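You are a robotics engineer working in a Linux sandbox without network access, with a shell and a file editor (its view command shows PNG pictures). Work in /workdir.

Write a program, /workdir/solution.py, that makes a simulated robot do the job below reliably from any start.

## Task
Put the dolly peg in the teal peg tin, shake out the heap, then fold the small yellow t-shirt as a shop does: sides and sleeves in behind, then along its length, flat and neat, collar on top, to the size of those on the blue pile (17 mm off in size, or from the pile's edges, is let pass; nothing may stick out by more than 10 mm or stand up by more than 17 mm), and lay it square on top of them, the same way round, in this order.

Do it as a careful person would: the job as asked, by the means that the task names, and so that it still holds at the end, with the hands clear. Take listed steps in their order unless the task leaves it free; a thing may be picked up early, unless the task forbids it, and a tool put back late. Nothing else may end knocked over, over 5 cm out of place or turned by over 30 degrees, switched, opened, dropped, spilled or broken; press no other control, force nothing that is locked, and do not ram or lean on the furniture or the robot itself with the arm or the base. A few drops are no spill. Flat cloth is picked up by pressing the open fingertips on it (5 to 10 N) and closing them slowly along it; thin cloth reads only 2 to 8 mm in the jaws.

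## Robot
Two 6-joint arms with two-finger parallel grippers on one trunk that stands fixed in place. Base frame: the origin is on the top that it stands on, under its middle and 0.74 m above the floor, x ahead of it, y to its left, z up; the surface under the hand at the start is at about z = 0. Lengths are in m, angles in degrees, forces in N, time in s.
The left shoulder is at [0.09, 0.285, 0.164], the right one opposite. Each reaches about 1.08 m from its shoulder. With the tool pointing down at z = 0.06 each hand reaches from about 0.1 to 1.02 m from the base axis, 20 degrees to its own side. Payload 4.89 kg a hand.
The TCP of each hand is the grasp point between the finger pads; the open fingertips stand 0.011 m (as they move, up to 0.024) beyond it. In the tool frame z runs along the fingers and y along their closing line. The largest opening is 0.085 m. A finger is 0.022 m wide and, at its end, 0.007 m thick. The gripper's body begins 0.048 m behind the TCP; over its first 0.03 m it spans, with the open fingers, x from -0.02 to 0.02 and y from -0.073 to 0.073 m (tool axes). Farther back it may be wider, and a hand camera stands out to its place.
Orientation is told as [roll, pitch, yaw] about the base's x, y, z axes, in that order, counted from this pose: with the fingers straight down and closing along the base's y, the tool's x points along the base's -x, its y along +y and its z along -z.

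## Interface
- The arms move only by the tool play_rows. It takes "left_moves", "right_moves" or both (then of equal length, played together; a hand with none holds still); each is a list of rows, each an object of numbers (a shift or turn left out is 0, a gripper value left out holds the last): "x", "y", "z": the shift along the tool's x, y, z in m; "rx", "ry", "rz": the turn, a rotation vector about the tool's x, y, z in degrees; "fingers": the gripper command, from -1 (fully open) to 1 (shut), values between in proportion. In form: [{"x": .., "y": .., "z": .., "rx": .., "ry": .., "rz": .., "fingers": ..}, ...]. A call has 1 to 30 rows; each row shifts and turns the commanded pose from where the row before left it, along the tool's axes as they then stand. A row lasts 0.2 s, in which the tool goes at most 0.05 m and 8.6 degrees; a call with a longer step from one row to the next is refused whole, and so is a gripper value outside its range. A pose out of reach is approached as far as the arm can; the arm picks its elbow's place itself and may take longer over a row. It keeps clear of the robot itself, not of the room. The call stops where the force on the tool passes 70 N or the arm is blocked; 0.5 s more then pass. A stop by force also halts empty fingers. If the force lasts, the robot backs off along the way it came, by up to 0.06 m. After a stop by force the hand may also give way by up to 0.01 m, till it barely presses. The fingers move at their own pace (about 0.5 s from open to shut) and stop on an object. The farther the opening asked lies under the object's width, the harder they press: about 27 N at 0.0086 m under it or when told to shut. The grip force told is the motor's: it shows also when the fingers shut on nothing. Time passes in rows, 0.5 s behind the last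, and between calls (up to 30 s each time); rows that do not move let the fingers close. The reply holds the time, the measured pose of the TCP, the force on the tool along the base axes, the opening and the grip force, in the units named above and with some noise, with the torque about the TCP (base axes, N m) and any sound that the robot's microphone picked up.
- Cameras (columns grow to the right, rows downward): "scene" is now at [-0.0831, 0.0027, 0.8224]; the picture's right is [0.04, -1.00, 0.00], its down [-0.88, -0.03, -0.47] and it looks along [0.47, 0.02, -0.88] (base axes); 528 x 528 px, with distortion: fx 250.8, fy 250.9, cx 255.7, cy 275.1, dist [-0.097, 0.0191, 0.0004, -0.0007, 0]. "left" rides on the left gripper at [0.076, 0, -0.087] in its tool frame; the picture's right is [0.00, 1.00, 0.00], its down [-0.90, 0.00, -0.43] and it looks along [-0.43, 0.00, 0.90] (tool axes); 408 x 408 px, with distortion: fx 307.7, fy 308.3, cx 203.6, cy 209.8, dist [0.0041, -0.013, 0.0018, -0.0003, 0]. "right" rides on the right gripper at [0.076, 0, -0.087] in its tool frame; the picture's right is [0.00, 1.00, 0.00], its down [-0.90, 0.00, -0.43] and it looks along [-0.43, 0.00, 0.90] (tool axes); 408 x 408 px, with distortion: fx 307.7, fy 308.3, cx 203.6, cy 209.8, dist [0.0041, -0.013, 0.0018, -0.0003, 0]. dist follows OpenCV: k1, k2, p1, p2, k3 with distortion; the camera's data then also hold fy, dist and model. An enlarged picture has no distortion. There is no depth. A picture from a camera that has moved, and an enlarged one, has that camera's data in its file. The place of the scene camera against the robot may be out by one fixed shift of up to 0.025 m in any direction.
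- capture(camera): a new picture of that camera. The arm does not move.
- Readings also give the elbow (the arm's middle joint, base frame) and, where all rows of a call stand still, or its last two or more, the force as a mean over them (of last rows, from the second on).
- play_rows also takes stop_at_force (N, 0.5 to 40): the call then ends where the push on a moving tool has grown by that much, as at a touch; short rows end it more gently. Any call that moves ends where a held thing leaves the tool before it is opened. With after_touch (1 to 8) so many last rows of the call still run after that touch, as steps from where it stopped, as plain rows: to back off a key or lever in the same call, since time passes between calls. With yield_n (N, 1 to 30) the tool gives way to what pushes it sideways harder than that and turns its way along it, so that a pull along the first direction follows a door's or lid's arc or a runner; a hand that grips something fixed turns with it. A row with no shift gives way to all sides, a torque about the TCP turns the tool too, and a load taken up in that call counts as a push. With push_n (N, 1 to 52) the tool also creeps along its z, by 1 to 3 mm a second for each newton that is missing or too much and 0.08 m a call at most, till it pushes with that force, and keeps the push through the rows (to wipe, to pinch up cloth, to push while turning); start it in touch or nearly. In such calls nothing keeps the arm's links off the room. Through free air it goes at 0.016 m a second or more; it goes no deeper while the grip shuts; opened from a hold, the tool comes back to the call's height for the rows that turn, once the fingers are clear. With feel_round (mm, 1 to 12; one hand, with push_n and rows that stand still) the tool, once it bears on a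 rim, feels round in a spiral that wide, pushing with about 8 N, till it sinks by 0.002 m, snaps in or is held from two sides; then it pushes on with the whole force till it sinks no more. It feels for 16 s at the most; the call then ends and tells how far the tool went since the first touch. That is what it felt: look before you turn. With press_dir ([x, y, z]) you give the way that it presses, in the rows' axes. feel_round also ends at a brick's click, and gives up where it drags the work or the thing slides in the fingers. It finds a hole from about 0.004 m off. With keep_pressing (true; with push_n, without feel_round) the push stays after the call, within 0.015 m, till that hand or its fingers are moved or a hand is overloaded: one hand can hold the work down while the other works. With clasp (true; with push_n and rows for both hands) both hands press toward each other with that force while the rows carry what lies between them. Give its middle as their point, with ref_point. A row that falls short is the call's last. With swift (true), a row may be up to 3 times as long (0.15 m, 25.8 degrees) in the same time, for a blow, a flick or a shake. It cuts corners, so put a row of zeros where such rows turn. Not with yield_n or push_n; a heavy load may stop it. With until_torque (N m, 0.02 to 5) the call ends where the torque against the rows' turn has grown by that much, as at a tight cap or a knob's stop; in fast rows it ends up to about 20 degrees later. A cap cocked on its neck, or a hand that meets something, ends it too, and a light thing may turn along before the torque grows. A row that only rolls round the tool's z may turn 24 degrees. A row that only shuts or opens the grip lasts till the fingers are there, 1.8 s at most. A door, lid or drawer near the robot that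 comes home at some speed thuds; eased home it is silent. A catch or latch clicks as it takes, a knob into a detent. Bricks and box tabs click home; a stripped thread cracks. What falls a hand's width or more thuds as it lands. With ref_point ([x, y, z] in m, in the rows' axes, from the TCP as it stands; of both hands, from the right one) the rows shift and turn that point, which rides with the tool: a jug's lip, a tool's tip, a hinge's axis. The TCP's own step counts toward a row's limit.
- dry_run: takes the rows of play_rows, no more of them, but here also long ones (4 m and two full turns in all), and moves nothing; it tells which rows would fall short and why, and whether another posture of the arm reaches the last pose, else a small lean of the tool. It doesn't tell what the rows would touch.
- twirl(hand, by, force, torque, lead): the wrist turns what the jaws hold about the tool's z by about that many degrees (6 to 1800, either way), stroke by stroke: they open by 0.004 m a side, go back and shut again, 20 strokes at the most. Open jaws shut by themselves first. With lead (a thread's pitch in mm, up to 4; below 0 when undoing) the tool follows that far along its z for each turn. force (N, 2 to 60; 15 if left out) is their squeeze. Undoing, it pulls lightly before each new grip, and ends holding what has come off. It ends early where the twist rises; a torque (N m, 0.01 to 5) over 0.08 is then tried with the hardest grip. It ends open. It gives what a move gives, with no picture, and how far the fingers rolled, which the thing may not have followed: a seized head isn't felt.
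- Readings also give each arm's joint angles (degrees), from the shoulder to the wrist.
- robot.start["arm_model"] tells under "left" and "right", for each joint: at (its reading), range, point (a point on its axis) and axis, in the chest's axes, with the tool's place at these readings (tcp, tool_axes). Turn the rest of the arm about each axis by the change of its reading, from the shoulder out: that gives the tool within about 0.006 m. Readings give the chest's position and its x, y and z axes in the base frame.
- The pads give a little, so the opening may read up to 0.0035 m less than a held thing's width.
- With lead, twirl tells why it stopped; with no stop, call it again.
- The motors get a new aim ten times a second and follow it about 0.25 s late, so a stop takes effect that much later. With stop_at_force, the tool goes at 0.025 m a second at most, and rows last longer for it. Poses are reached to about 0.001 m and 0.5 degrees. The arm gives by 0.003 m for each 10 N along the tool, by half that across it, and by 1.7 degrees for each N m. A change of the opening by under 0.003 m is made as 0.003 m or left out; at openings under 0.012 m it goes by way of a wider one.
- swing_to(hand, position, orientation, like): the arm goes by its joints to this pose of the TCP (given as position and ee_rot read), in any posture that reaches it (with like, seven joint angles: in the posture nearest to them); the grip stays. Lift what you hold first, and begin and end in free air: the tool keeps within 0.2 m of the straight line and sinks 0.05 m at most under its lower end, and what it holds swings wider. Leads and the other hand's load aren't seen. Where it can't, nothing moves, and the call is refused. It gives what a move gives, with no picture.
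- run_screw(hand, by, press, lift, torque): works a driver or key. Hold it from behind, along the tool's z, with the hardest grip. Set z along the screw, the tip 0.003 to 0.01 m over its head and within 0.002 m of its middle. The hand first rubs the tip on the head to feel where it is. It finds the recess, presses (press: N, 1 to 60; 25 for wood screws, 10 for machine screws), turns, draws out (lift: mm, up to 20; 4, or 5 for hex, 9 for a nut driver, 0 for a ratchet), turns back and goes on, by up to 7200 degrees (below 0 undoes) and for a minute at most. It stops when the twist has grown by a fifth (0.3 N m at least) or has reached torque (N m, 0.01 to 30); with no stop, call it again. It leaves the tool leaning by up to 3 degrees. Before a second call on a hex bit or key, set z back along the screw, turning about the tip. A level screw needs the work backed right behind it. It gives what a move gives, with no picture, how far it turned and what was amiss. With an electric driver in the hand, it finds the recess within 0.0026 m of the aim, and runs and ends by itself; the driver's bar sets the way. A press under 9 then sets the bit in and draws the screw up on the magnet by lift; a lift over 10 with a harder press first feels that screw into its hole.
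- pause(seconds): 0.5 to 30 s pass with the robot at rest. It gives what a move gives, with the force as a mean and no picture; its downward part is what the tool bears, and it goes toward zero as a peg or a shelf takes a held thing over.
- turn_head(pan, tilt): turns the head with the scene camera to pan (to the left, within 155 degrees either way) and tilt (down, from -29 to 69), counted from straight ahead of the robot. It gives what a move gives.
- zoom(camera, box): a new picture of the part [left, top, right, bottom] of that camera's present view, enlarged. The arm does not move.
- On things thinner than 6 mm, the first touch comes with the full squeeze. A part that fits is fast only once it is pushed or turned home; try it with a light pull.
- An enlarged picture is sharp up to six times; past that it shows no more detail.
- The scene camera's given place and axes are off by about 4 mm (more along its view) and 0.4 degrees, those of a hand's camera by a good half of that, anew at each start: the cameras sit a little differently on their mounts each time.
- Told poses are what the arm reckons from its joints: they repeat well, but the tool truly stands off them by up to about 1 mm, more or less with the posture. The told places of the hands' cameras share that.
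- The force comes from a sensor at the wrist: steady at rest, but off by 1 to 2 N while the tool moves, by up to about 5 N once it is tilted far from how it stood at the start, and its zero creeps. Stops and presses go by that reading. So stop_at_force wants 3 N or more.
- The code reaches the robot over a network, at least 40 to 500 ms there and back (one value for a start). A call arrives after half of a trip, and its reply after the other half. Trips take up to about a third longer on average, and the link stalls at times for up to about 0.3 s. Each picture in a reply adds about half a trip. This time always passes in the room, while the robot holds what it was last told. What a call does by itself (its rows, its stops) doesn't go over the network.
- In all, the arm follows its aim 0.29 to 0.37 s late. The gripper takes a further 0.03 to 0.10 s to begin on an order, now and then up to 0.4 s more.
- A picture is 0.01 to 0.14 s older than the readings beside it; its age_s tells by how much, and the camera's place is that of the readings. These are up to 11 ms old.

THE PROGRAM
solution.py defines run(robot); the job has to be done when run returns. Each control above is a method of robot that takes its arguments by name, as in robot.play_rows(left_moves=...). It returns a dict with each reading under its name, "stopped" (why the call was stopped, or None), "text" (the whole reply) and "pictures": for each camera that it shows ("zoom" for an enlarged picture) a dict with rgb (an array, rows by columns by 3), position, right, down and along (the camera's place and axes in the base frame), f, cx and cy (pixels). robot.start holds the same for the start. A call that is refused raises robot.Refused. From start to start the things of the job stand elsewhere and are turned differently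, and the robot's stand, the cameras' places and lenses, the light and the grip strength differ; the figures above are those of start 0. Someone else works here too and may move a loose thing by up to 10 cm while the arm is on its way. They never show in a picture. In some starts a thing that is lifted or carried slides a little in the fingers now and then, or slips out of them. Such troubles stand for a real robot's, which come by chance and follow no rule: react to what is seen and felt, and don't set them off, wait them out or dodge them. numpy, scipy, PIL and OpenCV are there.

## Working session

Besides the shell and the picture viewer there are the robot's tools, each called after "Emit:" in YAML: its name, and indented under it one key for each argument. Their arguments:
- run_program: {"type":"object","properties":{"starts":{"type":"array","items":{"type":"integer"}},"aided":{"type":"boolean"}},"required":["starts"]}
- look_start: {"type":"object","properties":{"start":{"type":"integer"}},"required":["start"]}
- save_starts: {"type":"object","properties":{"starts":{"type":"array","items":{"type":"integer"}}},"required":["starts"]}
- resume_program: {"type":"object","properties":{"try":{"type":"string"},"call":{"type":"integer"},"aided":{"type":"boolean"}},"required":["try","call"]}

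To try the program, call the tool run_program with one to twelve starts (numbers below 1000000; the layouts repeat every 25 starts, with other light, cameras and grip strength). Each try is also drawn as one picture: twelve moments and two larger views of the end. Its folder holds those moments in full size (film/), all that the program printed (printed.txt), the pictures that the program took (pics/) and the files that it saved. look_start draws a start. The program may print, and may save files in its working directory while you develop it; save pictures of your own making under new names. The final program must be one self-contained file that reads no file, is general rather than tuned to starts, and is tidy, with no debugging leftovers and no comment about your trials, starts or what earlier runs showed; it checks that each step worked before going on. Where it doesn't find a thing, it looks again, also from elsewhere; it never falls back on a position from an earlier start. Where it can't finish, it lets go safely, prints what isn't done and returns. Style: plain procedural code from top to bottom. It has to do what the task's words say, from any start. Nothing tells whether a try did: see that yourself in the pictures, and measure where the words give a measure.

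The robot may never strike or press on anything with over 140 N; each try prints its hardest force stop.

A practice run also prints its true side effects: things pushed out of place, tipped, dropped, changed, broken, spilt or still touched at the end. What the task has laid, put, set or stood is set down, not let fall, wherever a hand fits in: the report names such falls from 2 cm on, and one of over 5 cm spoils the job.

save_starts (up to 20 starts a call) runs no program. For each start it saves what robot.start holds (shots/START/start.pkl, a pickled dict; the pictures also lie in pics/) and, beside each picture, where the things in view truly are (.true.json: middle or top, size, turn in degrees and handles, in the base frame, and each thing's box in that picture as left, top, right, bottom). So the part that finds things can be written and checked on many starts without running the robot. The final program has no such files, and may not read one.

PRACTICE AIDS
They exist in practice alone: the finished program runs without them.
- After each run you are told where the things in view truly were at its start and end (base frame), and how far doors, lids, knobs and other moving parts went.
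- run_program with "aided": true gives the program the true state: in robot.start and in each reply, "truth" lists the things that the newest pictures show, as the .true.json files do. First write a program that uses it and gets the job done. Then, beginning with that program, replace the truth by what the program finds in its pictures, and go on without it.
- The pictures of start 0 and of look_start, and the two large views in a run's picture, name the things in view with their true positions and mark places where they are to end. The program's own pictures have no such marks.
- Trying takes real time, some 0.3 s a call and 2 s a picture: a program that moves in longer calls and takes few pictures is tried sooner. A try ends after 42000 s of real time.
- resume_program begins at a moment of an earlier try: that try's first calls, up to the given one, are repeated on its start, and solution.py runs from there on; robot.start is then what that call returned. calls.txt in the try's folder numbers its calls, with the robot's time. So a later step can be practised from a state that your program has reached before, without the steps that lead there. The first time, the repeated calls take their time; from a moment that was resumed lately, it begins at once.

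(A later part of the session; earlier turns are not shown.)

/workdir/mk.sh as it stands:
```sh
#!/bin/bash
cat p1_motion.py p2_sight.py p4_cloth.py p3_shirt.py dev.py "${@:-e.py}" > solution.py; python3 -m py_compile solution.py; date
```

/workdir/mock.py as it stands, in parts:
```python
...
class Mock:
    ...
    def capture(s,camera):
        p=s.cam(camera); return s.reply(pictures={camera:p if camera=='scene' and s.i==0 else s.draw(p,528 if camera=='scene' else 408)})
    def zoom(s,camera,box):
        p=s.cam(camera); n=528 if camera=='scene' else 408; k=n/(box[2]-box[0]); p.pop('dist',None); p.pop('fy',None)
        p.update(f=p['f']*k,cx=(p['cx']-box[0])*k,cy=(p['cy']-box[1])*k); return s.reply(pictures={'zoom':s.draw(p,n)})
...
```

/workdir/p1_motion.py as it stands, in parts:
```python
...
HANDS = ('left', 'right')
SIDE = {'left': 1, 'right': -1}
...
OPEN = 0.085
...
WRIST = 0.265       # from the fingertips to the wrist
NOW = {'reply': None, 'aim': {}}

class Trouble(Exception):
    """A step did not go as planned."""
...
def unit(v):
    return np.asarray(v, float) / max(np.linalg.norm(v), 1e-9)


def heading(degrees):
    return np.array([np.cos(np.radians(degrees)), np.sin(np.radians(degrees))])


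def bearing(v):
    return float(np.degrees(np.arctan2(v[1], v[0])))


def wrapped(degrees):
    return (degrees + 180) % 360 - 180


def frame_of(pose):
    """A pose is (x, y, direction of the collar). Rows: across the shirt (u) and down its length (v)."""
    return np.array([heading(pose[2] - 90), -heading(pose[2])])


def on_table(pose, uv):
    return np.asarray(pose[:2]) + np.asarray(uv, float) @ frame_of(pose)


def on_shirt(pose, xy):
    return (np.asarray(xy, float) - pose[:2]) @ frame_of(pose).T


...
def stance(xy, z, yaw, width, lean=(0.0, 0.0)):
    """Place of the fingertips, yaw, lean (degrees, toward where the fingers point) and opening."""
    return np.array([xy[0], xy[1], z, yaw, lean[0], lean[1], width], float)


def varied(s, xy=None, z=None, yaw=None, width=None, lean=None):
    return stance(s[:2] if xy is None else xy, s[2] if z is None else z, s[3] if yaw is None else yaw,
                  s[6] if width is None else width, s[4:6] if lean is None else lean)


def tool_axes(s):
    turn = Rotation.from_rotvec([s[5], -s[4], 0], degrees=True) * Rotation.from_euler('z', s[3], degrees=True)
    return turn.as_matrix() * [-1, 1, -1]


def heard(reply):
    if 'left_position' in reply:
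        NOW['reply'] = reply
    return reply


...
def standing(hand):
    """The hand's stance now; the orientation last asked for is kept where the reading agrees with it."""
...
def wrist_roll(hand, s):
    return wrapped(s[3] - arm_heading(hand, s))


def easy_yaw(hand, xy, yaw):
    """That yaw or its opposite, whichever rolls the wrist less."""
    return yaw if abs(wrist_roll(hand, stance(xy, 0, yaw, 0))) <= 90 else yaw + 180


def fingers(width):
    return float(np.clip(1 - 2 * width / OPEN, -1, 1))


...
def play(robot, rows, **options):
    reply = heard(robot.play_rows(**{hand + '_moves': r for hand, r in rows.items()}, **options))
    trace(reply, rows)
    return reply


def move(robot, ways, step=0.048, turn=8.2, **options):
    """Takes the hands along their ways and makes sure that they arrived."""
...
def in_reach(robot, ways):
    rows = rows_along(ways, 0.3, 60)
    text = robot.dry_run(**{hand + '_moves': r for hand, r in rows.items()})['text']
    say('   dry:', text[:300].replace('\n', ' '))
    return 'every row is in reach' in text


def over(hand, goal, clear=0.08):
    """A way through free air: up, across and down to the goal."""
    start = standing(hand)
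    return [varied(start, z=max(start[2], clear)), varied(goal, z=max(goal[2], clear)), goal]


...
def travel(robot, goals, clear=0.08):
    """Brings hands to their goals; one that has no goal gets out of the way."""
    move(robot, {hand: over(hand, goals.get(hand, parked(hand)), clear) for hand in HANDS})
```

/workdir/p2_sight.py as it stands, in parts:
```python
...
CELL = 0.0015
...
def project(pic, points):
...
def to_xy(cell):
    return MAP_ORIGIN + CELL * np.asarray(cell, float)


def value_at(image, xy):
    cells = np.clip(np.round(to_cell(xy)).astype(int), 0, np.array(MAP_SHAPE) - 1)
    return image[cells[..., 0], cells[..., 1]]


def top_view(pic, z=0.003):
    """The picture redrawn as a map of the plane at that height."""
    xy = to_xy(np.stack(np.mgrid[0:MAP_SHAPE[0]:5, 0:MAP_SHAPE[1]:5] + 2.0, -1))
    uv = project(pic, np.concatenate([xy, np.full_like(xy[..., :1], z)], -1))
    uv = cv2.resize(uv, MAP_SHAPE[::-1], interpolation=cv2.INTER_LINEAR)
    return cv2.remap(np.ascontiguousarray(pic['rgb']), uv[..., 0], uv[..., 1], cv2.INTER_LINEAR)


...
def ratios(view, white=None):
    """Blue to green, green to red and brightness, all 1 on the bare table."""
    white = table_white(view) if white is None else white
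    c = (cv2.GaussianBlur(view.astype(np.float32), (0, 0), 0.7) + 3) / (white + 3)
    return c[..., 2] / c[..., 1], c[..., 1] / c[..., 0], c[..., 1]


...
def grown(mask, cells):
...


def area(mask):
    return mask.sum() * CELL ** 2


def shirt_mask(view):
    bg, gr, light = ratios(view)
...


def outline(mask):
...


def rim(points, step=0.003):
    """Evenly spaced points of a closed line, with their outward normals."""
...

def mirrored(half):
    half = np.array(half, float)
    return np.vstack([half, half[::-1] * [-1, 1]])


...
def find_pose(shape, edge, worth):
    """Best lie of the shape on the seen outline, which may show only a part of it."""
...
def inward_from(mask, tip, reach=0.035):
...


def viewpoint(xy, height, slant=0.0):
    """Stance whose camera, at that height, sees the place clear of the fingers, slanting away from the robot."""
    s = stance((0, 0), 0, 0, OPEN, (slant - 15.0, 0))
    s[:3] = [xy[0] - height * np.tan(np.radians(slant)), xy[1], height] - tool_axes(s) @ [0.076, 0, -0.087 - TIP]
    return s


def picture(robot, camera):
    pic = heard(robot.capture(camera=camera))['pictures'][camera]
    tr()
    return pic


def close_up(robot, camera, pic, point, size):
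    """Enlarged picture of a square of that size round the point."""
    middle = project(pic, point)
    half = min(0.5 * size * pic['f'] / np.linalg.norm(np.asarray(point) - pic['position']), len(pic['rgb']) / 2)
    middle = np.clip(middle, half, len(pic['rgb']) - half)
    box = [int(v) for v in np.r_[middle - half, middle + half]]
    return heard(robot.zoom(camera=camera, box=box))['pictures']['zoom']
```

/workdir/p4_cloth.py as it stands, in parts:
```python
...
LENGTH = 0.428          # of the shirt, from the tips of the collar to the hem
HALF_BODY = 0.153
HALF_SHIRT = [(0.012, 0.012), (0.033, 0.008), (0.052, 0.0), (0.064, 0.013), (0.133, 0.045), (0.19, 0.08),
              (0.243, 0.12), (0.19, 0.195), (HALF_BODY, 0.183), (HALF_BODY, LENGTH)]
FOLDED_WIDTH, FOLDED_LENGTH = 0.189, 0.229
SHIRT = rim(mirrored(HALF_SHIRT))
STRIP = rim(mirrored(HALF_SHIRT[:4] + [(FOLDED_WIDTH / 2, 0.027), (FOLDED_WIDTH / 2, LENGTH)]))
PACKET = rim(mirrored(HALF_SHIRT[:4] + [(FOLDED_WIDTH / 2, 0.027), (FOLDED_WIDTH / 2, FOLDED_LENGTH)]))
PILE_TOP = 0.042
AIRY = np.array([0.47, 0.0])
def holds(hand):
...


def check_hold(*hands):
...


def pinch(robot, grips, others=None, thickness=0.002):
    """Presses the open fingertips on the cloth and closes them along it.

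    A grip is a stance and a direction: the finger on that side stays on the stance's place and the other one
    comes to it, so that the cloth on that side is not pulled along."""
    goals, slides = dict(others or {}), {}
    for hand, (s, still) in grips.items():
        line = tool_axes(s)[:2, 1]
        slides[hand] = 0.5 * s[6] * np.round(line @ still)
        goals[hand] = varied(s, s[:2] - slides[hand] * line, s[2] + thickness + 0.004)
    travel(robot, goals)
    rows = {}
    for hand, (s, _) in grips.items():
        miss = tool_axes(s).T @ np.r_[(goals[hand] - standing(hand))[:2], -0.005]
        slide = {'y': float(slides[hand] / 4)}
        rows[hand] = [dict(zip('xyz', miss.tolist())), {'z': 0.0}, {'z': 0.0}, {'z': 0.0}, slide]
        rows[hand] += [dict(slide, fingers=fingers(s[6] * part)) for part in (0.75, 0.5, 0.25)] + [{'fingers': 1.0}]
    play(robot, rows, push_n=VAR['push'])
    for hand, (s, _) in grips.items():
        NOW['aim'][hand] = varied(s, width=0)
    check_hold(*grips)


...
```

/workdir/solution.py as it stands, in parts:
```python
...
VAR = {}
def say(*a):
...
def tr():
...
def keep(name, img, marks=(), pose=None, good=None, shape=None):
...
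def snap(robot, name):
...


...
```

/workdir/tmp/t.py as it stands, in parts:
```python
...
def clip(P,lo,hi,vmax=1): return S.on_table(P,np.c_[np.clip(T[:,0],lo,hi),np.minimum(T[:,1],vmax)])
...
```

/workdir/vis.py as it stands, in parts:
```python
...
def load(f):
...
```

```bash
cd /workdir && python3 - <<'E'
s=open('p4_cloth.py').read()
head=s[:s.index('def pinch(')]
head=head.replace('''SHIRT = rim(mirrored(HALF_SHIRT))
STRIP = rim(mirrored(HALF_SHIRT[:4] + [(FOLDED_WIDTH / 2, 0.027), (FOLDED_WIDTH / 2, LENGTH)]))
PACKET = rim(mirrored(HALF_SHIRT[:4] + [(FOLDED_WIDTH / 2, 0.027), (FOLDED_WIDTH / 2, FOLDED_LENGTH)]))
''','''HALF_STRIP = HALF_SHIRT[:4] + [(FOLDED_WIDTH / 2, 0.027), (FOLDED_WIDTH / 2, LENGTH)]
HALF_PACKET = HALF_STRIP[:5] + [(FOLDED_WIDTH / 2, FOLDED_LENGTH)]
SHIRT, STRIP, PACKET = (rim(joined(half, half)) for half in (HALF_SHIRT, HALF_STRIP, HALF_PACKET))
FOLDED_ONCE = {1: rim(joined(HALF_STRIP, HALF_SHIRT)), -1: rim(joined(HALF_SHIRT, HALF_STRIP))}
''')
body='''def pinch(robot, grips, others=None, thickness=0.003):
    """Presses the open fingertips on the cloth and closes them along it.

    A grip is a stance and a direction: the finger on that side stays on the stance's place and the other one
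    comes to it, so that the cloth on that side is not pulled along. With no direction both fingers move."""
    goals, slides = dict(others or {}), {}
    for hand, (s, still) in grips.items():
        line = tool_axes(s)[:, 1]
        slides[hand] = 0.5 * s[6] * np.round(line[:2] @ still)
        goals[hand] = s.copy()
        goals[hand][:3] += [0, 0, max(thickness, (s[6] + 0.007) * abs(line[2])) + 0.005] - slides[hand] * line
    travel(robot, goals)
    rows = {}
    for hand, (s, _) in grips.items():
        miss = tool_axes(s).T @ (goals[hand] - standing(hand))[:3] + [0, 0, 0.005]
        slide = {'y': float(slides[hand] / 4)}
        rows[hand] = [dict(zip('xyz', miss.tolist())), {'z': 0.0}, {'z': 0.0}, {'z': 0.0}, slide]
        rows[hand] += [dict(slide, fingers=fingers(s[6] * part)) for part in (0.75, 0.5, 0.25)] + [{'fingers': 1.0}]
    play(robot, rows, push_n=VAR['push'])
    for hand, (s, _) in grips.items():
        NOW['aim'][hand] = varied(s, width=0)
    check_hold(*grips)


def corner_grip(hand, mask, tip):
    inward = inward_from(mask, tip)
    spot = tip + 0.018 * inward
    return stance(spot, 0, easy_yaw(hand, spot, bearing(inward)), 0.04), np.zeros(2)


def survey(robot, others=None):
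    """Picture of the work place from above, with its map and the shirt's mask."""
    travel(robot, {'left': viewpoint(AIRY, 0.63, 18), **(others or {})})
    pic = picture(robot, 'left')
    view = top_view(pic)
    return pic, view, shirt_mask(view)


def shake(robot, stances):
    bobs = (-0.08, -0.08, 0.01, 0.01, -0.08, -0.08, 0, 0)
    move(robot, {hand: [varied(s, z=s[2] + bob) for bob in bobs] for hand, s in stances.items()}, step=0.14, swift=True)


def hoist(robot, spot):
    """Takes the top of the heap, shakes it and trails it out over the free part of the table."""
    for z in (0.072, 0.057, 0.042, 0.027):
        grip = stance(spot, z, 0, 0.04)
        travel(robot, {'left': grip}, 0.14)
        play(robot, {'left': [{'fingers': 1.0}]})
        NOW['aim']['left'][6] = 0
        if holds('left'):
            break
    check_hold('left')
    high, end = stance((0.5, 0.14), 0.47, 0, 0), stance((0.52, -0.3), 0.012, 0, 0)
    move(robot, {'left': [stance(spot + [0.03, 0], 0.26, 0, 0), high]})
    shake(robot, {'left': high})
    move(robot, {'left': [end, varied(end, width=0.05)]})


def spread_by_corners(robot, mask, corner):
    """Hangs the shirt from a corner, takes the end that hangs lowest as well and lays it out between both hands."""
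    pinch(robot, {'right': corner_grip('right', mask, corner)})
    start = standing('right')
    held = stance((0.51, -0.5), 0.05, 90, 0)
    move(robot, {'right': [varied(start, z=0.22, xy=(start[:2] + [0.5, 0.03]) / 2), stance((0.5, 0.03), 0.53, 90, 0, (10, 10)), held]})
    check_hold('right')
    _, view, mask = survey(robot, {'right': held})
    edge = outline(mask)
    grip = corner_grip('left', mask, edge[np.argmax(np.linalg.norm(edge - held[:2], axis=1))])
    keep('trail', view, [grip[0]])
    pinch(robot, {'left': grip}, {'right': held})

    def pair(x, z, span, width=0.0):
        return {hand: stance((x, -0.04 + SIDE[hand] * span / 2), z, -90 * SIDE[hand], width) for hand in HANDS}

    span = np.linalg.norm(standing('left')[:2] - held[:2]) - 0.02
    move(robot, {hand: [s] for hand, s in pair(0.66, 0.3, span).items()})
    move(robot, {hand: [s] for hand, s in pair(0.66, 0.3, 0.56).items()}, step=0.005, stop_at_force=3)
    check_hold(*HANDS)
    span = standing('left')[1] - standing('right')[1] - 0.012
    move(robot, {hand: [pair(0.69, 0.28, span)[hand], pair(0.41, 0.012, span)[hand], pair(0.41, 0.012, span, 0.05)[hand]] for hand in HANDS})


def bar(middle, z, line, lean=(0.0, 0.0), splay=0.0):
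    """The taut line between the hands: its middle, height, direction to the left hand, and how the hands lean."""
    return np.array([middle[0], middle[1], z, line, lean[0], lean[1], splay], float)


def end_of(b, hand, span):
    outward = SIDE[hand] * heading(b[3])
    lean = b[4:6] - b[6] * outward
    return stance(b[:2] + span / 2 * outward, b[2] + 0.011 * np.sin(np.radians(abs(lean @ outward))), b[3], 0, lean)


def ways_along(route, span, turns=None):
    return turned({hand: [end_of(b, hand, span) for b in route] for hand in HANDS}, turns or dict.fromkeys(HANDS, 0))


def turned(ways, turns):
    return {hand: [varied(s, yaw=s[3] + turns[hand]) for s in way] for hand, way in ways.items()}


def easy_turns(ways):
    """Turns of the hands against the line that point their cameras apart, if the wrists allow it."""
    turns = {'left': 180, 'right': 0}
    for hand, way in turned(ways, turns).items():
        rolls = np.unwrap([wrist_roll(hand, s) for s in way], period=360)
        turns[hand] += 180 * (np.abs(rolls).max() > 160)
    return turns


def all_in_reach(robot, ways):
    return in_reach(robot, {hand: over(hand, way[0]) + way[1:] for hand, way in ways.items()})


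def line_between(spots):
    gap = spots['left'] - spots['right']
    return (spots['left'] + spots['right']) / 2, (bearing(gap) + 90) % 360 - 90, np.linalg.norm(gap)


def left_first(a, b):
    """Whether the first of two spots is the one for the left hand."""
    outward = sum(unit((a + b) / 2 - [0.06, 0.42 * side]) for side in (1, -1))
    return wrapped(bearing(a - b) - bearing(outward)) > 0


def shared_out(pair, to_left):
    return dict(zip(HANDS, pair if to_left else pair[::-1]))


def places(room, points, angles):
    """For each direction of the collar the pose in which the points have most room, the best first."""
    middles = np.stack(np.mgrid[0.36:0.62:0.01, -0.14:0.18:0.01], -1).reshape(-1, 2)
    found = []
    for rank, angle in enumerate(angles):
        necks = middles + LENGTH / 2 * heading(angle)
        clear = value_at(room, necks[:, None] + points[::6] @ frame_of((0, 0, angle))).min(1)
        scores = np.minimum(clear, 0.045) - 0.04 * np.linalg.norm(middles - AIRY, axis=1) - 0.0015 * rank
        found.append((scores.max(), np.r_[necks[np.argmax(scores)], angle]))
    return [pose for _, pose in sorted(found, key=lambda f: -f[0])]


def stroked(way, onward):
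    """The way, and then: the fingers open, stroke the cloth that they held out flat, and rise."""
    last = varied(way[-1], width=0.03)
    away = varied(last, last[:2] + 0.036 * onward, last[2] + 0.001, lean=last[4:6] - onward * (onward @ last[4:6]))
    return way + [last, last, away, varied(away, z=away[2] + 0.05)]


def put_down(robot, ways, step):
    """Follows stroked ways, and makes sure that the cloth was held until the fingers opened."""
    move(robot, {hand: way[:-4] for hand, way in ways.items()}, step=step)
    check_hold(*HANDS)
    snap(robot, 'down')
    move(robot, {hand: way[-4:] for hand, way in ways.items()}, step=0.025)


def trail_out(robot, spots, layings, taut):
    """Pinches the shirt at two spots, lifts it by the line between them and trails it out on the table.

    A laying is the shirt's pose to be, the line's direction, its middle at the end and the way that it goes."""
    middle, line, span = line_between(spots)
    for target, last_line, end, onward, depth in layings:
        rise = [bar(middle, z, line) for z in (0.0, 0.06)] + [bar((middle + AIRY) / 2, 0.65 * depth, line)]
        rise += [bar(AIRY, depth + 0.01, angle) for angle in np.linspace(line, last_line, 2 + int(abs(line - last_line) // 35))[1:]]
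        path = ((depth + 0.012, depth), (0.015, 0.028), (0, 0.028), (0, 0.012))
        laying = [bar(end - back * onward, z, last_line, -25 * onward) for back, z in path]
        turns = easy_turns(ways_along(rise + laying, span))
        ways = ways_along(rise[:1] + rise[2:] + laying[:1] + laying[-1:], span, turns)
        if all_in_reach(robot, {hand: stroked(way, onward)[:-1] for hand, way in ways.items()}):
            break
    else:
        raise Trouble('the hands cannot reach all the way with the shirt')
    pinch(robot, {hand: (varied(way[0], width=VAR['w']), np.zeros(2)) for hand, way in ways.items()})
    move(robot, ways_along(rise[1:], span, turns))
    check_hold(*HANDS)
    if taut:
        span += 0.004
    else:
        move(robot, ways_along(rise[-1:], 0.4, turns), step=0.005, stop_at_force=3)
        span = np.linalg.norm((standing('left') - standing('right'))[:2]) - 0.008
    snap(robot, 'hang')
    put_down(robot, {hand: stroked(way, onward) for hand, way in ways_along(laying, span, turns).items()}, 0.045)
    return target


def hem_corner(pose, mask, side):
    edge = outline(mask)
    return edge[np.argmax(on_shirt(pose, edge) @ [side, 1])]


def lay_open(robot, pose, mask, side, flip, room):
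    """Lifts the shirt by the shoulder and the hem's corner of one side and trails it out, turned over if asked."""
    edge = outline(mask)
    top = edge[np.argmin(np.linalg.norm(edge - on_table(pose, (side * 0.133, 0.045)), axis=1))]
    tip = hem_corner(pose, mask, side)
    pair = top + 0.018 * frame_of(pose)[1], tip + 0.018 * inward_from(mask, tip)
    to_left = left_first(*pair)
    held = -side if flip else side
    layings = []
    lines = np.array([90, 100, 80, 110, 70, 120, 60, 130, 50])
    for target in places(room, SHIRT[0][held * SHIRT[0][:, 0] < 0.18], lines - 180 * (not to_left)):
        layings.append((target, target[2] % 180, on_table(target, (held * 0.128, 0.235)), held * frame_of(target)[0], 0.385))
    return trail_out(robot, shared_out(pair, to_left), layings, False), held


def fold_first_side(robot, pose, mask, side, room):
    """Lifts the open shirt, front up, along one fold, so that this side drops behind, and trails it out front down."""
    half = FOLDED_WIDTH / 2 - 0.001
    corner = on_shirt(pose, hem_corner(pose, mask, side))
    pair = on_table(pose, (side * half, 0.046)), on_table(pose, corner - [side * (HALF_BODY - half + 0.003), 0.015])
    to_left = left_first(*pair)
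    layings = []
    angles = np.array([145, 135, 155, 125, 115, 105, 95]) * (1 if to_left else -1)
    for target in places(room, FOLDED_ONCE[-side][0], angles):
        layings.append((target, target[2] % 180, on_table(target, (-side * (half - 0.014), 0.229)), -side * frame_of(target)[0], 0.335))
    return trail_out(robot, shared_out(pair, to_left), layings, True), -side


def fold_over(robot, edges, goals, inward, width, gap, thickness, landing):
    """Takes two places on the cloth's edge from outside and carries them over to their goals.

    The outer fingers begin a gap beyond the edge; the thickness is the cloth's there, the landing its height at the goals."""
    line = (bearing(inward) + 180) % 180 - 90 + 180 * (abs(wrapped(bearing(inward))) < 1e9) * 0
    line = bearing(inward) + 90
    to_left = left_first(*edges)
    line = bearing((edges[0] - edges[1]) * (1 if to_left else -1)) + wrapped(2 * (line - bearing(edges[0] - edges[1]))) / 2
    tilt = np.degrees(thickness / width) + VAR['tilt']
    for splay in (0, 10, 18, 26) if np.linalg.norm(edges[0] - edges[1]) > 0.2 else (10, 18, 26, 32):
        ways = {}
        for hand, (edge, goal) in shared_out(list(zip(edges, goals)), to_left).items():
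            start, end = edge + (width - gap) * inward, goal - (width - gap) * inward
            radius = np.linalg.norm(end - start) / 2
            arc = ((0, 0, tilt), (0.05, 0.25 * radius + 0.008, tilt), (0.5, 0.85 * radius + landing / 2, 0),
                   (0.9, 0.25 * radius + landing + 0.006, -25), (1, landing + 0.008, -25))
            ways[hand] = stroked([end_of(bar(start + part * (end - start), z, line, lean * inward, splay), hand, 0) for part, z, lean in arc], inward)
        ways = turned(ways, easy_turns(ways))
        if all_in_reach(robot, ways):
            break
    else:
        raise Trouble('the hands cannot reach all the way through the fold')
    pinch(robot, {hand: (varied(way[0], width=width), inward) for hand, way in ways.items()}, thickness=thickness)
    move(robot, {hand: way[1:3] for hand, way in ways.items()}, step=0.03)
    snap(robot, 'top')
    put_down(robot, {hand: way[3:] for hand, way in ways.items()}, 0.03)


def edges_of(pose, mask, levels, axis=1):
    """Least and greatest u of the cloth at each level of v; with axis 0 the other way round."""
    uv = on_shirt(pose, outline(mask))
    found = [uv[np.abs(uv[:, axis] - level) < 0.004, 1 - axis] for level in levels]
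    return np.array([(f.min(), f.max()) if len(f) else (np.nan, np.nan) for f in found])


def fold_second_side(robot, pose, mask, side):
    """Folds the open side over by its sleeve and its hem's corner, to the pile's width from the first fold."""
    levels = np.arange(0.05, 0.41, 0.02)
    first = np.polyfit(levels, edges_of(pose, mask, levels)[:, int(side < 0)], 1)
    uv = on_shirt(pose, outline(mask))
    corner = on_shirt(pose, hem_corner(pose, mask, side))
    hem = corner[1] - 0.016
    spots = np.array([uv[np.argmax(side * uv[:, 0])], (edges_of(pose, mask, [hem])[0, int(side > 0)], hem)])
    creases = np.polyval(first, spots[:, 1]) + side * (FOLDED_WIDTH - np.array([0.004, 0.01]))
    goals = np.c_[2 * creases - spots[:, 0] + side * 0.004, spots[:, 1]]
    say('spots', spots.round(3).tolist(), 'goals', goals.round(3).tolist())
    fold_over(robot, on_table(pose, spots), on_table(pose, goals), -side * frame_of(pose)[0], 0.026, VAR['gap2'], 0.003, 0.006)


def fold_hem_up(robot, pose, mask):
    """Folds the strip along its length: the hem goes to just below the shoulders."""
    sides = edges_of(pose, mask, [LENGTH - 0.03])[0]
    across = sides + [0.02, -0.02]
    middle = edges_of(pose, mask, [0.05, 0.07, 0.09]).mean()
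    spots = np.c_[across, edges_of(pose, mask, across, 0)[:, 1]]
    goals = np.c_[across - across.mean() + middle, [VAR['hem_v']] * 2]
    say('spots', spots.round(3).tolist(), 'goals', goals.round(3).tolist())
    fold_over(robot, on_table(pose, spots), on_table(pose, goals), -frame_of(pose)[1], VAR['w3'], VAR['gap3'], 0.005, 0.01)


def lay_on_pile(robot, pose, mask, pile):
    """Lifts the folded shirt by its shoulders and its hem together and trails it onto the pile, which turns its front up."""
    width, thickness = VAR['w4'], 0.009
    across = edges_of(pose, mask, [0.05, 0.07]).mean(0) + [0.018, -0.018]
    level = edges_of(pose, mask, across, 0)[:, 0].mean() - VAR['gap4'] + width
    length = edges_of(pose, mask, across * 0.7, 0)[:, 1].mean()
    span, down, onward = np.ptp(across), frame_of(pose)[1], -frame_of(pile)[1]
    line, last_line = pose[2] % 360 - 90, pile[2] + 90
    hang, shift = length - level, (FOLDED_LENGTH - length) / 2
    high = PILE_TOP + hang + 0.035
    tilt = np.degrees(thickness / width) + VAR['tilt']
    say('across', across.round(3), 'level %.3f length %.3f' % (level, length))
    for splay, inward in ((12, 0), (12, 10), (12, 20), (20, 0), (20, 14), (20, 26), (28, 14), (28, 30)):
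        route = [bar(on_table(pose, (across.mean(), v)), z, line, lean * down, splay)
                 for v, z, lean in ((level, 0, tilt), (level + 0.01, 0.04, tilt), (length - 0.02, hang + 0.015, 0))]
        route += [bar(AIRY - [0, 0.04], high, (line + last_line) / 2, (0, 0), splay),
                  bar(on_table(pile, (0, -0.03)), high, last_line, -25 * onward + [0, -inward / 2], splay)]
        near = length + shift - VAR['touch']
        route += [bar(on_table(pile, (0, v)), PILE_TOP + z, last_line, -45 * onward + [0, -inward], 12)
                  for v, z in ((near, hang + 0.025),) * 3 + ((near, hang - 0.005),)]
        route += [bar(on_table(pile, (0, level + shift + back)), PILE_TOP + z, last_line, -VAR['pitch'] * onward, 12)
                  for back, z in ((0.015, 0.036), (-0.002, 0.02))]
        ways = {hand: stroked(way, onward) for hand, way in ways_along(route, span).items()}
        ways = turned(ways, easy_turns(ways))
        if all_in_reach(robot, {hand: way[:1] + way[2:6] + way[8:11] for hand, way in ways.items()}):
            break
    else:
        raise Trouble('the hands cannot reach all the way to the pile')
    say('splay', splay, inward)
    pinch(robot, {hand: (varied(way[0], width=width), down) for hand, way in ways.items()}, thickness=thickness)
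    move(robot, {hand: way[1:5] for hand, way in ways.items()}, step=0.04)
    check_hold(*HANDS)
    snap(robot, 'carry')
    move(robot, {hand: way[5:9] for hand, way in ways.items()}, step=0.03)
    snap(robot, 'touch')
    put_down(robot, {hand: way[9:] for hand, way in ways.items()}, 0.03)
'''
body=body.replace('''    line = (bearing(inward) + 180) % 180 - 90 + 180 * (abs(wrapped(bearing(inward))) < 1e9) * 0
    line = bearing(inward) + 90
    to_left = left_first(*edges)
    line = bearing((edges[0] - edges[1]) * (1 if to_left else -1)) + wrapped(2 * (line - bearing(edges[0] - edges[1]))) / 2
''','''    to_left = left_first(*edges)
    line = bearing(inward) + 90 * np.sign(wrapped(bearing(edges[0] - edges[1]) - bearing(inward))) * (1 if to_left else -1)
''')
open('p4_cloth.py','w').write(head+body)

s=open('p2_sight.py').read()
s=s.replace('''def mirrored(half):
    half = np.array(half, float)
    return np.vstack([half, half[::-1] * [-1, 1]])
''','''def joined(half, other):
    """Closed line of one half and the mirror image of another."""
    return np.vstack([half, np.array(other)[::-1] * [-1, 1]])
''')
s=s.replace('''def picture(robot, camera):
    pic = heard(robot.capture(camera=camera))['pictures'][camera]
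    tr()
    return pic
''','''def trued(pic, camera):
    """The picture with its camera's axes put right."""
    names = ('right', 'down', 'along')
    axes = NOW['mount'].get(camera, np.eye(3)) @ np.array([pic[name] for name in names])
    return dict(pic, **dict(zip(names, axes)))


def picture(robot, camera):
    pic = trued(heard(robot.capture(camera=camera))['pictures'][camera], camera)
    tr()
    return pic
''')
s=s.replace("return heard(robot.zoom(camera=camera, box=box))['pictures']['zoom']","return trued(heard(robot.zoom(camera=camera, box=box))['pictures']['zoom'], camera)")
s=s.replace('''def viewpoint(xy, height, slant=0.0):
    """Stance whose camera, at that height, sees the place clear of the fingers, slanting away from the robot."""
    s = stance((0, 0), 0, 0, OPEN, (slant - 15.0, 0))
''','''def viewpoint(xy, height, slant=0.0, reverse=False):
    """Stance whose camera, at that height, sees the place clear of the fingers, slanting away from the robot."""
    s = stance((0, 0), 0, 180 * reverse, OPEN, (slant + (15.0 if reverse else -15.0), 0))
''')
open('p2_sight.py','w').write(s)
s=open('p1_motion.py').read()
s=s.replace("NOW = {'reply': None, 'aim': {}}","NOW = {'reply': None, 'aim': {}, 'mount': {}}")
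open('p1_motion.py','w').write(s)
E
cat > p3_shirt.py <<'E'


def true_camera(robot, pic, mask):
    """Sees the shirt from the same place with the camera upside down: half of the difference is the mount's error."""
    seen = to_xy(np.argwhere(mask)).mean(0)
    move(robot, {'left': [viewpoint(AIRY, 0.63, 18, True)]})
    middle = (seen + to_xy(np.argwhere(shirt_mask(top_view(picture(robot, 'left'))))).mean(0)) / 2
    axes = np.array([pic[name] for name in ('right', 'down', 'along')])
    rays = [axes @ unit(np.r_[xy, 0] - pic['position']) for xy in (middle, seen)]
    say('MOUNT', (middle - seen).round(4))
    if np.linalg.norm(middle - seen) < 0.012:
        NOW['mount']['left'] = Rotation.from_rotvec(np.cross(*rays)).as_matrix()


def free_room(view, mask):
    """Distance from each place to the nearest thing or edge of the table."""
    bg, gr, light = ratios(view)
    bare = (np.abs(bg - 1) < 0.15) & (np.abs(gr - 1) < 0.1) & (light > 0.45)
    return CELL * ndimage.distance_transform_edt(ndimage.binary_closing(bare | grown(mask, 6), iterations=2))


def fitted(shape, mask):
    """Pose of the shape on the mask, how well each of its points lies and how well all of it does."""
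    u, v = np.abs(shape[0]).T
    worth = np.where(v < 0.21, np.where((u < 0.075) & (v < 0.1), 2.0, 1.0), 0.45)
    pose, good = find_pose(shape, rim(outline(mask)), worth)
    return pose, good, good @ worth / worth.sum()


def parts(good, side):
    """How well the parts of the shirt's outline lie, with those of one side."""
    u, v = SHIRT[0].T * [[side], [1]]
    where = {'neck': (np.abs(u) < 0.07) & (v < 0.03), 'hem': (v > 0.425) & (u > 0), 'shoulder': (u > 0.07) & (u < 0.135) & (v < 0.06),
             'sleeve': u > 0.16, 'flank': (u > 0.15) & (v > 0.2) & (v < 0.42)}
    return {name: float(good[points].mean()) for name, points in where.items()}


def front_shows(pic, pose):
    """Whether the seam of a deep neckline runs below the back of the collar."""
    uv = np.stack(np.mgrid[-90:90, 0:110], -1) / 1000
    px = project(pic, np.dstack([on_table(pose, uv), np.full(uv.shape[:2], 0.004)]))
    shade = np.log(cv2.remap(np.ascontiguousarray(pic['rgb']), px[..., 0], px[..., 1], cv2.INTER_LINEAR)[..., :2].sum(2) + 10.0)
    uu, mixed, vv = (ndimage.gaussian_filter(shade - shade.mean(), 1.3, order) for order in ((2, 0), (1, 1), (0, 2)))
    grain = np.median(np.abs(uu[40:140, 35:]) + np.abs(vv[40:140, 35:]))
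    shift, half, depth, skew = (a.reshape(-1, 1) for a in np.mgrid[-8:9:2, 45:66:3, 30:90:1.5, -12:13:4])
    t = np.linspace(-0.85, 0.85, 60)
    drop = (1 - t ** 2) ** 0.7
    u, v = 90 + shift + half * t + skew * drop, 14 + depth * drop
    du, dv = np.gradient(u, axis=1), np.gradient(v, axis=1)
    i, j = np.round(u).astype(int), np.round(v).astype(int)
    dark = (uu[i, j] * dv ** 2 - 2 * mixed[i, j] * du * dv + vv[i, j] * du ** 2) / (du ** 2 + dv ** 2) / grain
    seam = np.clip(dark, -1, 5).reshape(-1, 3, 20).mean(2).min(1).max()
    say('SEAM %.2f' % seam)
    return seam > 1.2
E
cat > e.py <<'E'
E
./mk.sh && cat > tmp/dec.py <<'E'
import sys,os,glob,pickle; sys.path.insert(0,'/workdir'); os.chdir('/workdir')
import numpy as np, cv2
import solution as S
S.say=lambda *a: None
if not os.path.exists('tmp/f18.pkl'):
    D=[dict(name=f.split('start')[1][:6],**pickle.load(open(f,'rb'))) for f in sorted(glob.glob('runs/018_*/d*_fit.pkl'))]
    for d in D: d['truth']=[t for t in d['truth'] if 'yellow' in t['name']][0]
    D+=pickle.load(open('tmp/d14.pkl','rb'))
    for d in D:
        d['mask']=S.shirt_mask(S.top_view(d['pic'])); d['pose'],d['good'],d['score']=S.fitted(S.SHIRT,d['mask'])
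    pickle.dump(D,open('tmp/f18.pkl','wb'))
D=pickle.load(open('tmp/f18.pkl','rb'))
for d in sorted(D,key=lambda d:-d['score']):
    if d['score']<0.33: continue
    pose,mask=d['pose'],d['mask']; own=np.array(d['truth']['own_corners'])[:,:2]
    right=np.linalg.norm(np.array(d['truth']['neck'][:2])-pose[:2])<0.04
    s=''
    for side in (1,-1):
        p=S.parts(d['good'],side); tip=S.hem_corner(pose,mask,side); c=S.on_shirt(pose,tip)*[side,1]
        hs=np.linalg.norm(own[:2]-tip,axis=1).min()
        s+=' | sh %.2f sl %.2f fl %.2f hem %.2f c %4d %4d true %3d'%(p['shoulder'],p['sleeve'],p['flank'],p['hem'],*(c*1000),hs*1000)
    up=(own[2]-own[3])@S.frame_of(pose)[0]>0
    face='' if d['zoom'] is None or not right else 'ok' if S.front_shows(d['zoom'],pose)==up else 'FACEBAD'
    print('%-8s %.2f %s a %.3f n %.2f'%(d['name'],d['score'],'  ' if right else 'XX',S.area(mask),p['neck'])+s,face)
E
python3 tmp/dec.py
```

```text
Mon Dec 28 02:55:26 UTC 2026
4/d17_   0.70    a 0.128 n 0.93 | sh 0.53 sl 0.00 fl 0.60 hem 0.95 c  150  428 true   9 | sh 0.95 sl 0.92 fl 0.92 hem 0.92 c  152  432 true  10 ok
8/d24_   0.67    a 0.130 n 0.84 | sh 0.97 sl 0.73 fl 0.51 hem 0.86 c  136  425 true   2 | sh 0.97 sl 0.00 fl 0.96 hem 0.84 c  148  435 true   8 ok
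14.5.5   0.67    a 0.105 n 0.77 | sh 0.96 sl 0.94 fl 0.48 hem 0.02 c  164  395 true   3 | sh 0.96 sl 0.82 fl 0.00 hem 0.00 c  209  169 true 300 ok
7/d12_   0.63    a 0.119 n 0.94 | sh 0.95 sl 0.00 fl 0.74 hem 0.19 c  149  419 true   7 | sh 0.97 sl 0.97 fl 0.23 hem 0.44 c   92  427 true  14 ok
6/d20_   0.63    a 0.125 n 0.81 | sh 0.13 sl 0.00 fl 0.29 hem 0.96 c  149  425 true   7 | sh 0.93 sl 0.95 fl 0.95 hem 0.86 c  149  433 true   2 ok
7/d21_   0.62    a 0.122 n 0.91 | sh 0.74 sl 0.00 fl 0.35 hem 0.84 c  145  438 true   9 | sh 0.97 sl 0.79 fl 0.61 hem 0.74 c  126  426 true  21 ok
14.11.2  0.61    a 0.098 n 0.82 | sh 0.75 sl 0.59 fl 0.65 hem 0.01 c  147  396 true  48 | sh 0.98 sl 0.81 fl 0.00 hem 0.00 c  201  168 true 291 ok
0/d12_   0.61    a 0.127 n 0.74 | sh 0.99 sl 0.70 fl 0.78 hem 0.83 c  129  422 true   6 | sh 0.80 sl 0.00 fl 0.55 hem 0.91 c  168  437 true   9 ok
8/d19_   0.60    a 0.093 n 0.94 | sh 0.97 sl 0.28 fl 0.00 hem 0.00 c  205  135 true 294 | sh 0.97 sl 0.74 fl 0.79 hem 0.00 c  173  400 true   6 ok
4/d12_   0.60    a 0.125 n 0.76 | sh 0.98 sl 0.78 fl 0.48 hem 0.77 c  124  422 true   3 | sh 0.80 sl 0.00 fl 0.60 hem 0.90 c  168  434 true   4 ok
14.4.2   0.60    a 0.095 n 0.86 | sh 0.85 sl 0.73 fl 0.68 hem 0.02 c  151  411 true  12 | sh 0.94 sl 0.53 fl 0.00 hem 0.00 c  246  122 true 334 ok
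10/d16   0.58    a 0.085 n 0.93 | sh 0.98 sl 0.11 fl 0.00 hem 0.00 c  198  116 true 315 | sh 0.98 sl 0.84 fl 0.60 hem 0.00 c  184  385 true   6 ok
1/d15_   0.57    a 0.118 n 0.81 | sh 0.64 sl 0.00 fl 0.02 hem 0.65 c  128  439 true  14 | sh 0.91 sl 0.92 fl 0.61 hem 0.61 c  126  420 true  10 ok
3/d25_   0.57    a 0.091 n 0.88 | sh 0.98 sl 0.77 fl 0.00 hem 0.00 c  215  152 true 318 | sh 0.86 sl 0.38 fl 0.34 hem 0.00 c  189  403 true  12 ok
8/d10_   0.56    a 0.092 n 0.74 | sh 0.97 sl 0.82 fl 0.63 hem 0.00 c  139  377 true  45 | sh 0.97 sl 0.25 fl 0.00 hem 0.00 c  217  143 true 322 ok
7/d16_   0.56    a 0.095 n 0.92 | sh 0.89 sl 0.24 fl 0.00 hem 0.00 c  -76  413 true  69 | sh 0.83 sl 0.43 fl 0.95 hem 0.42 c  152  427 true   9 ok
6/d15_   0.55    a 0.116 n 0.74 | sh 0.94 sl 0.83 fl 0.48 hem 0.82 c  134  427 true   2 | sh 0.48 sl 0.00 fl 0.15 hem 0.83 c  142  413 true  36 ok
8/d15_   0.55    a 0.122 n 0.58 | sh 0.76 sl 0.93 fl 0.30 hem 0.28 c  139  403 true   3 | sh 0.92 sl 0.00 fl 0.69 hem 0.82 c  138  416 true  25 ok
14.10.1  0.55    a 0.080 n 0.79 | sh 0.88 sl 0.20 fl 0.00 hem 0.00 c  185  134 true 313 | sh 0.93 sl 0.75 fl 0.82 hem 0.00 c  161  398 true   6 ok
10/d12   0.55    a 0.109 n 0.93 | sh 0.70 sl 0.00 fl 0.57 hem 0.03 c  158  412 true   3 | sh 0.96 sl 0.93 fl 0.03 hem 0.20 c   65  424 true  21 ok
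14.1.1   0.54    a 0.079 n 0.93 | sh 0.54 sl 0.01 fl 0.00 hem 0.00 c  193   74 true 295 | sh 0.93 sl 0.93 fl 0.72 hem 0.00 c  167  391 true   5 ok
10/d30   0.54    a 0.113 n 0.89 | sh 0.57 sl 0.00 fl 0.37 hem 0.33 c  151  411 true  26 | sh 0.96 sl 0.91 fl 0.05 hem 0.46 c   80  431 true   7 ok
2/d07_   0.54    a 0.100 n 0.67 | sh 0.95 sl 0.84 fl 0.00 hem 0.00 c  204  170 true 286 | sh 0.90 sl 0.45 fl 0.26 hem 0.01 c  181  422 true   7 ok
14.2.1   0.54    a 0.086 n 0.89 | sh 0.80 sl 0.29 fl 0.00 hem 0.00 c  212  129 true 334 | sh 0.82 sl 0.53 fl 0.84 hem 0.03 c  158  419 true   4 ok
10/d21   0.54    a 0.109 n 0.91 | sh 0.63 sl 0.00 fl 0.41 hem 0.00 c  173  395 true   6 | sh 0.96 sl 0.97 fl 0.09 hem 0.17 c   77  416 true  18 ok
6/d10_   0.54    a 0.099 n 0.74 | sh 0.67 sl 0.40 fl 0.71 hem 0.11 c  141  403 true  44 | sh 0.97 sl 0.64 fl 0.00 hem 0.00 c  241  126 true 328 ok
10/d07   0.53    a 0.079 n 0.88 | sh 0.91 sl 0.14 fl 0.00 hem 0.00 c  177  129 true 309 | sh 0.92 sl 0.55 fl 0.90 hem 0.03 c  154  415 true   7 ok
14.8.1   0.53    a 0.083 n 0.91 | sh 0.91 sl 0.18 fl 0.00 hem 0.00 c  199   90 true 322 | sh 0.91 sl 0.57 fl 0.67 hem 0.00 c  174  412 true   6 ok
7/d07_   0.53    a 0.082 n 0.91 | sh 0.73 sl 0.16 fl 0.00 hem 0.00 c  187  110 true 305 | sh 0.94 sl 0.62 fl 0.77 hem 0.00 c  168  395 true   1 ok
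3/d07_   0.53    a 0.084 n 0.88 | sh 0.94 sl 0.20 fl 0.00 hem 0.00 c  198  114 true 321 | sh 0.90 sl 0.49 fl 0.86 hem 0.02 c  163  412 true   8 ok
10/d25   0.53    a 0.086 n 0.94 | sh 0.57 sl 0.08 fl 0.00 hem 0.00 c  195   96 true 318 | sh 0.95 sl 0.63 fl 0.90 hem 0.04 c  162  421 true   5 ok
4/d07_   0.52    a 0.092 n 0.93 | sh 0.80 sl 0.19 fl 0.00 hem 0.00 c  206  128 true 324 | sh 0.85 sl 0.44 fl 0.82 hem 0.26 c  152  429 true   6 ok
14.3.5   0.52    a 0.095 n 0.86 | sh 0.83 sl 0.45 fl 0.01 hem 0.00 c  184  401 true  16 | sh 0.94 sl 0.68 fl 0.00 hem 0.00 c  238  138 true 330 ok
0/d07_   0.51    a 0.084 n 0.77 | sh 0.75 sl 0.21 fl 0.00 hem 0.00 c  213  112 true 316 | sh 0.70 sl 0.63 fl 0.93 hem 0.02 c  149  406 true  16 ok
14.0.1   0.51    a 0.082 n 0.87 | sh 0.73 sl 0.16 fl 0.00 hem 0.00 c  200  104 true 319 | sh 0.86 sl 0.58 fl 0.80 hem 0.00 c  161  404 true   6 ok
3/d21_   0.51    a 0.102 n 0.89 | sh 0.48 sl 0.00 fl 0.24 hem 0.22 c  146  430 true  21 | sh 0.96 sl 0.93 fl 0.04 hem 0.14 c   56  423 true   6 ok
14.6.1   0.50    a 0.085 n 0.92 | sh 0.80 sl 0.21 fl 0.00 hem 0.00 c  204  104 true 319 | sh 0.65 sl 0.37 fl 0.93 hem 0.05 c  160  430 true   2 ok
9/d07_   0.50    a 0.075 n 0.86 | sh 0.65 sl 0.05 fl 0.00 hem 0.00 c  186   80 true 298 | sh 0.95 sl 0.79 fl 0.49 hem 0.00 c  161  363 true  47 ok
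14.9.3   0.49    a 0.123 n 0.69 | sh 0.79 sl 0.22 fl 0.67 hem 0.79 c  127  422 true  44 | sh 0.90 sl 0.17 fl 0.00 hem 0.62 c  110  436 true  11 ok
14.9.2   0.49    a 0.090 n 0.90 | sh 0.94 sl 0.19 fl 0.00 hem 0.00 c  188  132 true 297 | sh 0.85 sl 0.27 fl 0.76 hem 0.18 c  144  418 true  20 ok
3/d12_   0.48    a 0.104 n 0.78 | sh 0.45 sl 0.00 fl 0.18 hem 0.06 c  151  412 true  15 | sh 0.93 sl 0.93 fl 0.22 hem 0.07 c   97  409 true   3 ok
14.6.3   0.48    a 0.090 n 0.88 | sh 0.92 sl 0.35 fl 0.60 hem 0.00 c  182  383 true  15 | sh 0.94 sl 0.20 fl 0.00 hem 0.00 c  194  154 true 274 ok
14.9.4   0.48    a 0.114 n 0.94 | sh 0.67 sl 0.00 fl 0.96 hem 0.97 c  151  428 true  11 | sh 0.84 sl 0.00 fl 0.02 hem 0.43 c   84  439 true  44 ok
14.9.5   0.48    a 0.116 n 0.86 | sh 0.84 sl 0.19 fl 0.79 hem 0.66 c  139  431 true   6 | sh 0.79 sl 0.00 fl 0.01 hem 0.40 c   86  437 true  42 ok
14.10.4  0.47    a 0.087 n 0.93 | sh 0.34 sl 0.01 fl 0.00 hem 0.00 c  176  167 true 273 | sh 0.98 sl 0.45 fl 0.94 hem 0.11 c  151  419 true   6 ok
3/d16_   0.46    a 0.087 n 0.93 | sh 0.71 sl 0.16 fl 0.00 hem 0.00 c  213  110 true 329 | sh 0.74 sl 0.35 fl 0.75 hem 0.02 c  165  420 true   8 ok
11/d10   0.46    a 0.088 n 0.72 | sh 0.85 sl 0.01 fl 0.26 hem 0.00 c   80  363 true  71 | sh 0.94 sl 0.79 fl 0.00 hem 0.00 c  244  132 true 214 ok
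14.11.3  0.45 XX a 0.118 n 0.00 | sh 0.00 sl 0.74 fl 0.95 hem 0.88 c  154  412 true  19 | sh 0.00 sl 0.40 fl 0.89 hem 0.97 c  158  431 true   7 
1/d11_   0.45    a 0.083 n 0.65 | sh 0.02 sl 0.00 fl 0.00 hem 0.00 c  136  183 true 256 | sh 0.98 sl 0.77 fl 0.98 hem 0.15 c  150  425 true   5 ok
14.4.5   0.44 XX a 0.123 n 0.06 | sh 0.00 sl 0.65 fl 0.98 hem 0.97 c  147  428 true   7 | sh 0.43 sl 0.09 fl 0.89 hem 0.95 c  160  426 true   8 
1/d07_   0.43    a 0.083 n 0.83 | sh 0.51 sl 0.00 fl 0.00 hem 0.00 c -109  404 true  28 | sh 0.89 sl 0.45 fl 0.78 hem 0.02 c  145  409 true   8 ok
9/d12_   0.42    a 0.114 n 0.72 | sh 0.47 sl 0.22 fl 0.29 hem 0.50 c   87  424 true  13 | sh 0.42 sl 0.00 fl 0.68 hem 0.88 c  155  432 true   3 ok
14.4.4   0.41 XX a 0.122 n 0.09 | sh 0.65 sl 0.13 fl 0.51 hem 0.12 c  149  394 true   4 | sh 0.75 sl 0.62 fl 0.73 hem 0.91 c  147  427 true   6 
2/d13_   0.40    a 0.107 n 0.79 | sh 0.97 sl 0.01 fl 0.83 hem 0.33 c  144  421 true   6 | sh 0.51 sl 0.01 fl 0.00 hem 0.28 c  114  414 true  29 
14.11.5  0.40 XX a 0.118 n 0.00 | sh 0.00 sl 0.32 fl 0.91 hem 0.89 c  157  433 true  10 | sh 0.00 sl 0.56 fl 0.77 hem 0.91 c  159  421 true   8 
14.11.4  0.38 XX a 0.124 n 0.00 | sh 0.00 sl 0.18 fl 0.85 hem 0.95 c  161  427 true   9 | sh 0.00 sl 0.52 fl 0.95 hem 0.98 c  151  430 true   9 
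14.2.2   0.38 XX a 0.106 n 0.00 | sh 0.00 sl 0.14 fl 0.84 hem 0.92 c  166  431 true   1 | sh 0.00 sl 0.58 fl 0.98 hem 0.97 c  148  426 true   1 
14.8.3   0.38    a 0.105 n 0.90 | sh 0.60 sl 0.00 fl 0.61 hem 0.00 c  152  330 true   5 | sh 0.39 sl 0.00 fl 0.51 hem 0.00 c  160  325 true   3 FACEBAD
14.2.3   0.37 XX a 0.118 n 0.00 | sh 0.09 sl 0.22 fl 0.96 hem 0.96 c  151  424 true   5 | sh 0.00 sl 0.34 fl 0.94 hem 0.77 c  155  440 true   3 
14.0.3   0.37    a 0.102 n 0.27 | sh 0.89 sl 0.90 fl 0.40 hem 0.30 c   60  411 true  81 | sh 0.00 sl 0.00 fl 0.28 hem 0.17 c   18  427 true  95 ok
14.6.4   0.37 XX a 0.116 n 0.14 | sh 0.34 sl 0.67 fl 0.16 hem 0.38 c   98  423 true   9 | sh 0.70 sl 0.20 fl 0.63 hem 0.02 c  139  375 true  26 
14.3.6   0.37 XX a 0.116 n 0.63 | sh 0.76 sl 0.45 fl 0.22 hem 0.23 c   84  420 true   5 | sh 0.70 sl 0.00 fl 0.27 hem 0.00 c  183  360 true  12 
14.1.6   0.37 XX a 0.084 n 0.07 | sh 0.92 sl 0.85 fl 0.53 hem 0.74 c  114  432 true   7 | sh 0.00 sl 0.00 fl 0.14 hem 0.85 c  141  411 true  25 
5/d12_   0.36 XX a 0.085 n 0.63 | sh 0.05 sl 0.00 fl 0.54 hem 0.00 c  142  364 true 145 | sh 0.98 sl 0.52 fl 0.00 hem 0.00 c  229  146 true 369 
11/d06   0.36 XX a 0.097 n 0.32 | sh 0.16 sl 0.23 fl 0.00 hem 0.00 c  224  149 true 237 | sh 0.88 sl 0.83 fl 0.40 hem 0.00 c  160  395 true 263 
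14.7.6   0.36    a 0.073 n 0.69 | sh 0.21 sl 0.00 fl 0.00 hem 0.00 c   21  324 true  89 | sh 0.93 sl 0.69 fl 0.00 hem 0.00 c  238  143 true 186 ok
14.6.5   0.36 XX a 0.113 n 0.59 | sh 0.47 sl 0.00 fl 0.35 hem 0.00 c  170  349 true   1 | sh 0.31 sl 0.54 fl 0.54 hem 0.08 c  119  411 true   1 
6/d06_   0.36    a 0.061 n 0.63 | sh 0.86 sl 0.56 fl 0.01 hem 0.00 c  249  127 true  32 | sh 0.91 sl 0.00 fl 0.00 hem 0.00 c  217   52 true 312 
14.3.2   0.35 XX a 0.088 n 0.81 | sh 0.51 sl 0.03 fl 0.00 hem 0.00 c  193  239 true 224 | sh 0.70 sl 0.14 fl 0.52 hem 0.00 c  150  330 true 119 
14.3.1   0.35 XX a 0.100 n 0.24 | sh 0.85 sl 0.70 fl 0.46 hem 0.00 c  157  399 true 290 | sh 0.22 sl 0.38 fl 0.01 hem 0.00 c  259  127 true 254 
14.7.1   0.35 XX a 0.103 n 0.27 | sh 0.12 sl 0.46 fl 0.01 hem 0.00 c  185  200 true 293 | sh 0.86 sl 0.71 fl 0.29 hem 0.00 c  170  393 true 267 
14.7.2   0.35    a 0.092 n 0.21 | sh 0.00 sl 0.00 fl 0.10 hem 0.00 c  135  240 true 180 | sh 0.96 sl 0.86 fl 0.49 hem 0.44 c  116  426 true   7 ok
11/d13   0.35    a 0.069 n 0.75 | sh 0.05 sl 0.00 fl 0.00 hem 0.00 c -142  429 true   2 | sh 0.78 sl 0.52 fl 0.24 hem 0.12 c  147  429 true   7 
14.5.1   0.34    a 0.072 n 0.68 | sh 0.60 sl 0.00 fl 0.00 hem 0.00 c -110  378 true  31 | sh 0.58 sl 0.32 fl 0.60 hem 0.00 c  138  397 true   3 FACEBAD
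14.10.3  0.34 XX a 0.112 n 0.00 | sh 0.09 sl 0.34 fl 0.98 hem 0.97 c  150  425 true   3 | sh 0.00 sl 0.03 fl 0.89 hem 0.96 c  159  430 true   6 
14.7.3   0.34 XX a 0.040 n 0.66 | sh 0.93 sl 0.67 fl 0.00 hem 0.00 c  183  215 true  28 | sh 0.11 sl 0.00 fl 0.00 hem 0.00 c   73   84 true  53 
14.0.2   0.34 XX a 0.096 n 0.69 | sh 0.97 sl 0.52 fl 0.18 hem 0.00 c  131  341 true 342 | sh 0.12 sl 0.01 fl 0.01 hem 0.00 c  195  208 true   8 
14.10.5  0.34 XX a 0.113 n 0.45 | sh 0.57 sl 0.31 fl 0.63 hem 0.01 c  141  385 true  29 | sh 0.64 sl 0.05 fl 0.38 hem 0.00 c  153  347 true   5 
14.3.3   0.34 XX a 0.105 n 0.22 | sh 0.00 sl 0.00 fl 0.21 hem 0.28 c   76  401 true  70 | sh 0.94 sl 0.22 fl 0.96 hem 0.94 c  146  432 true  12 
```

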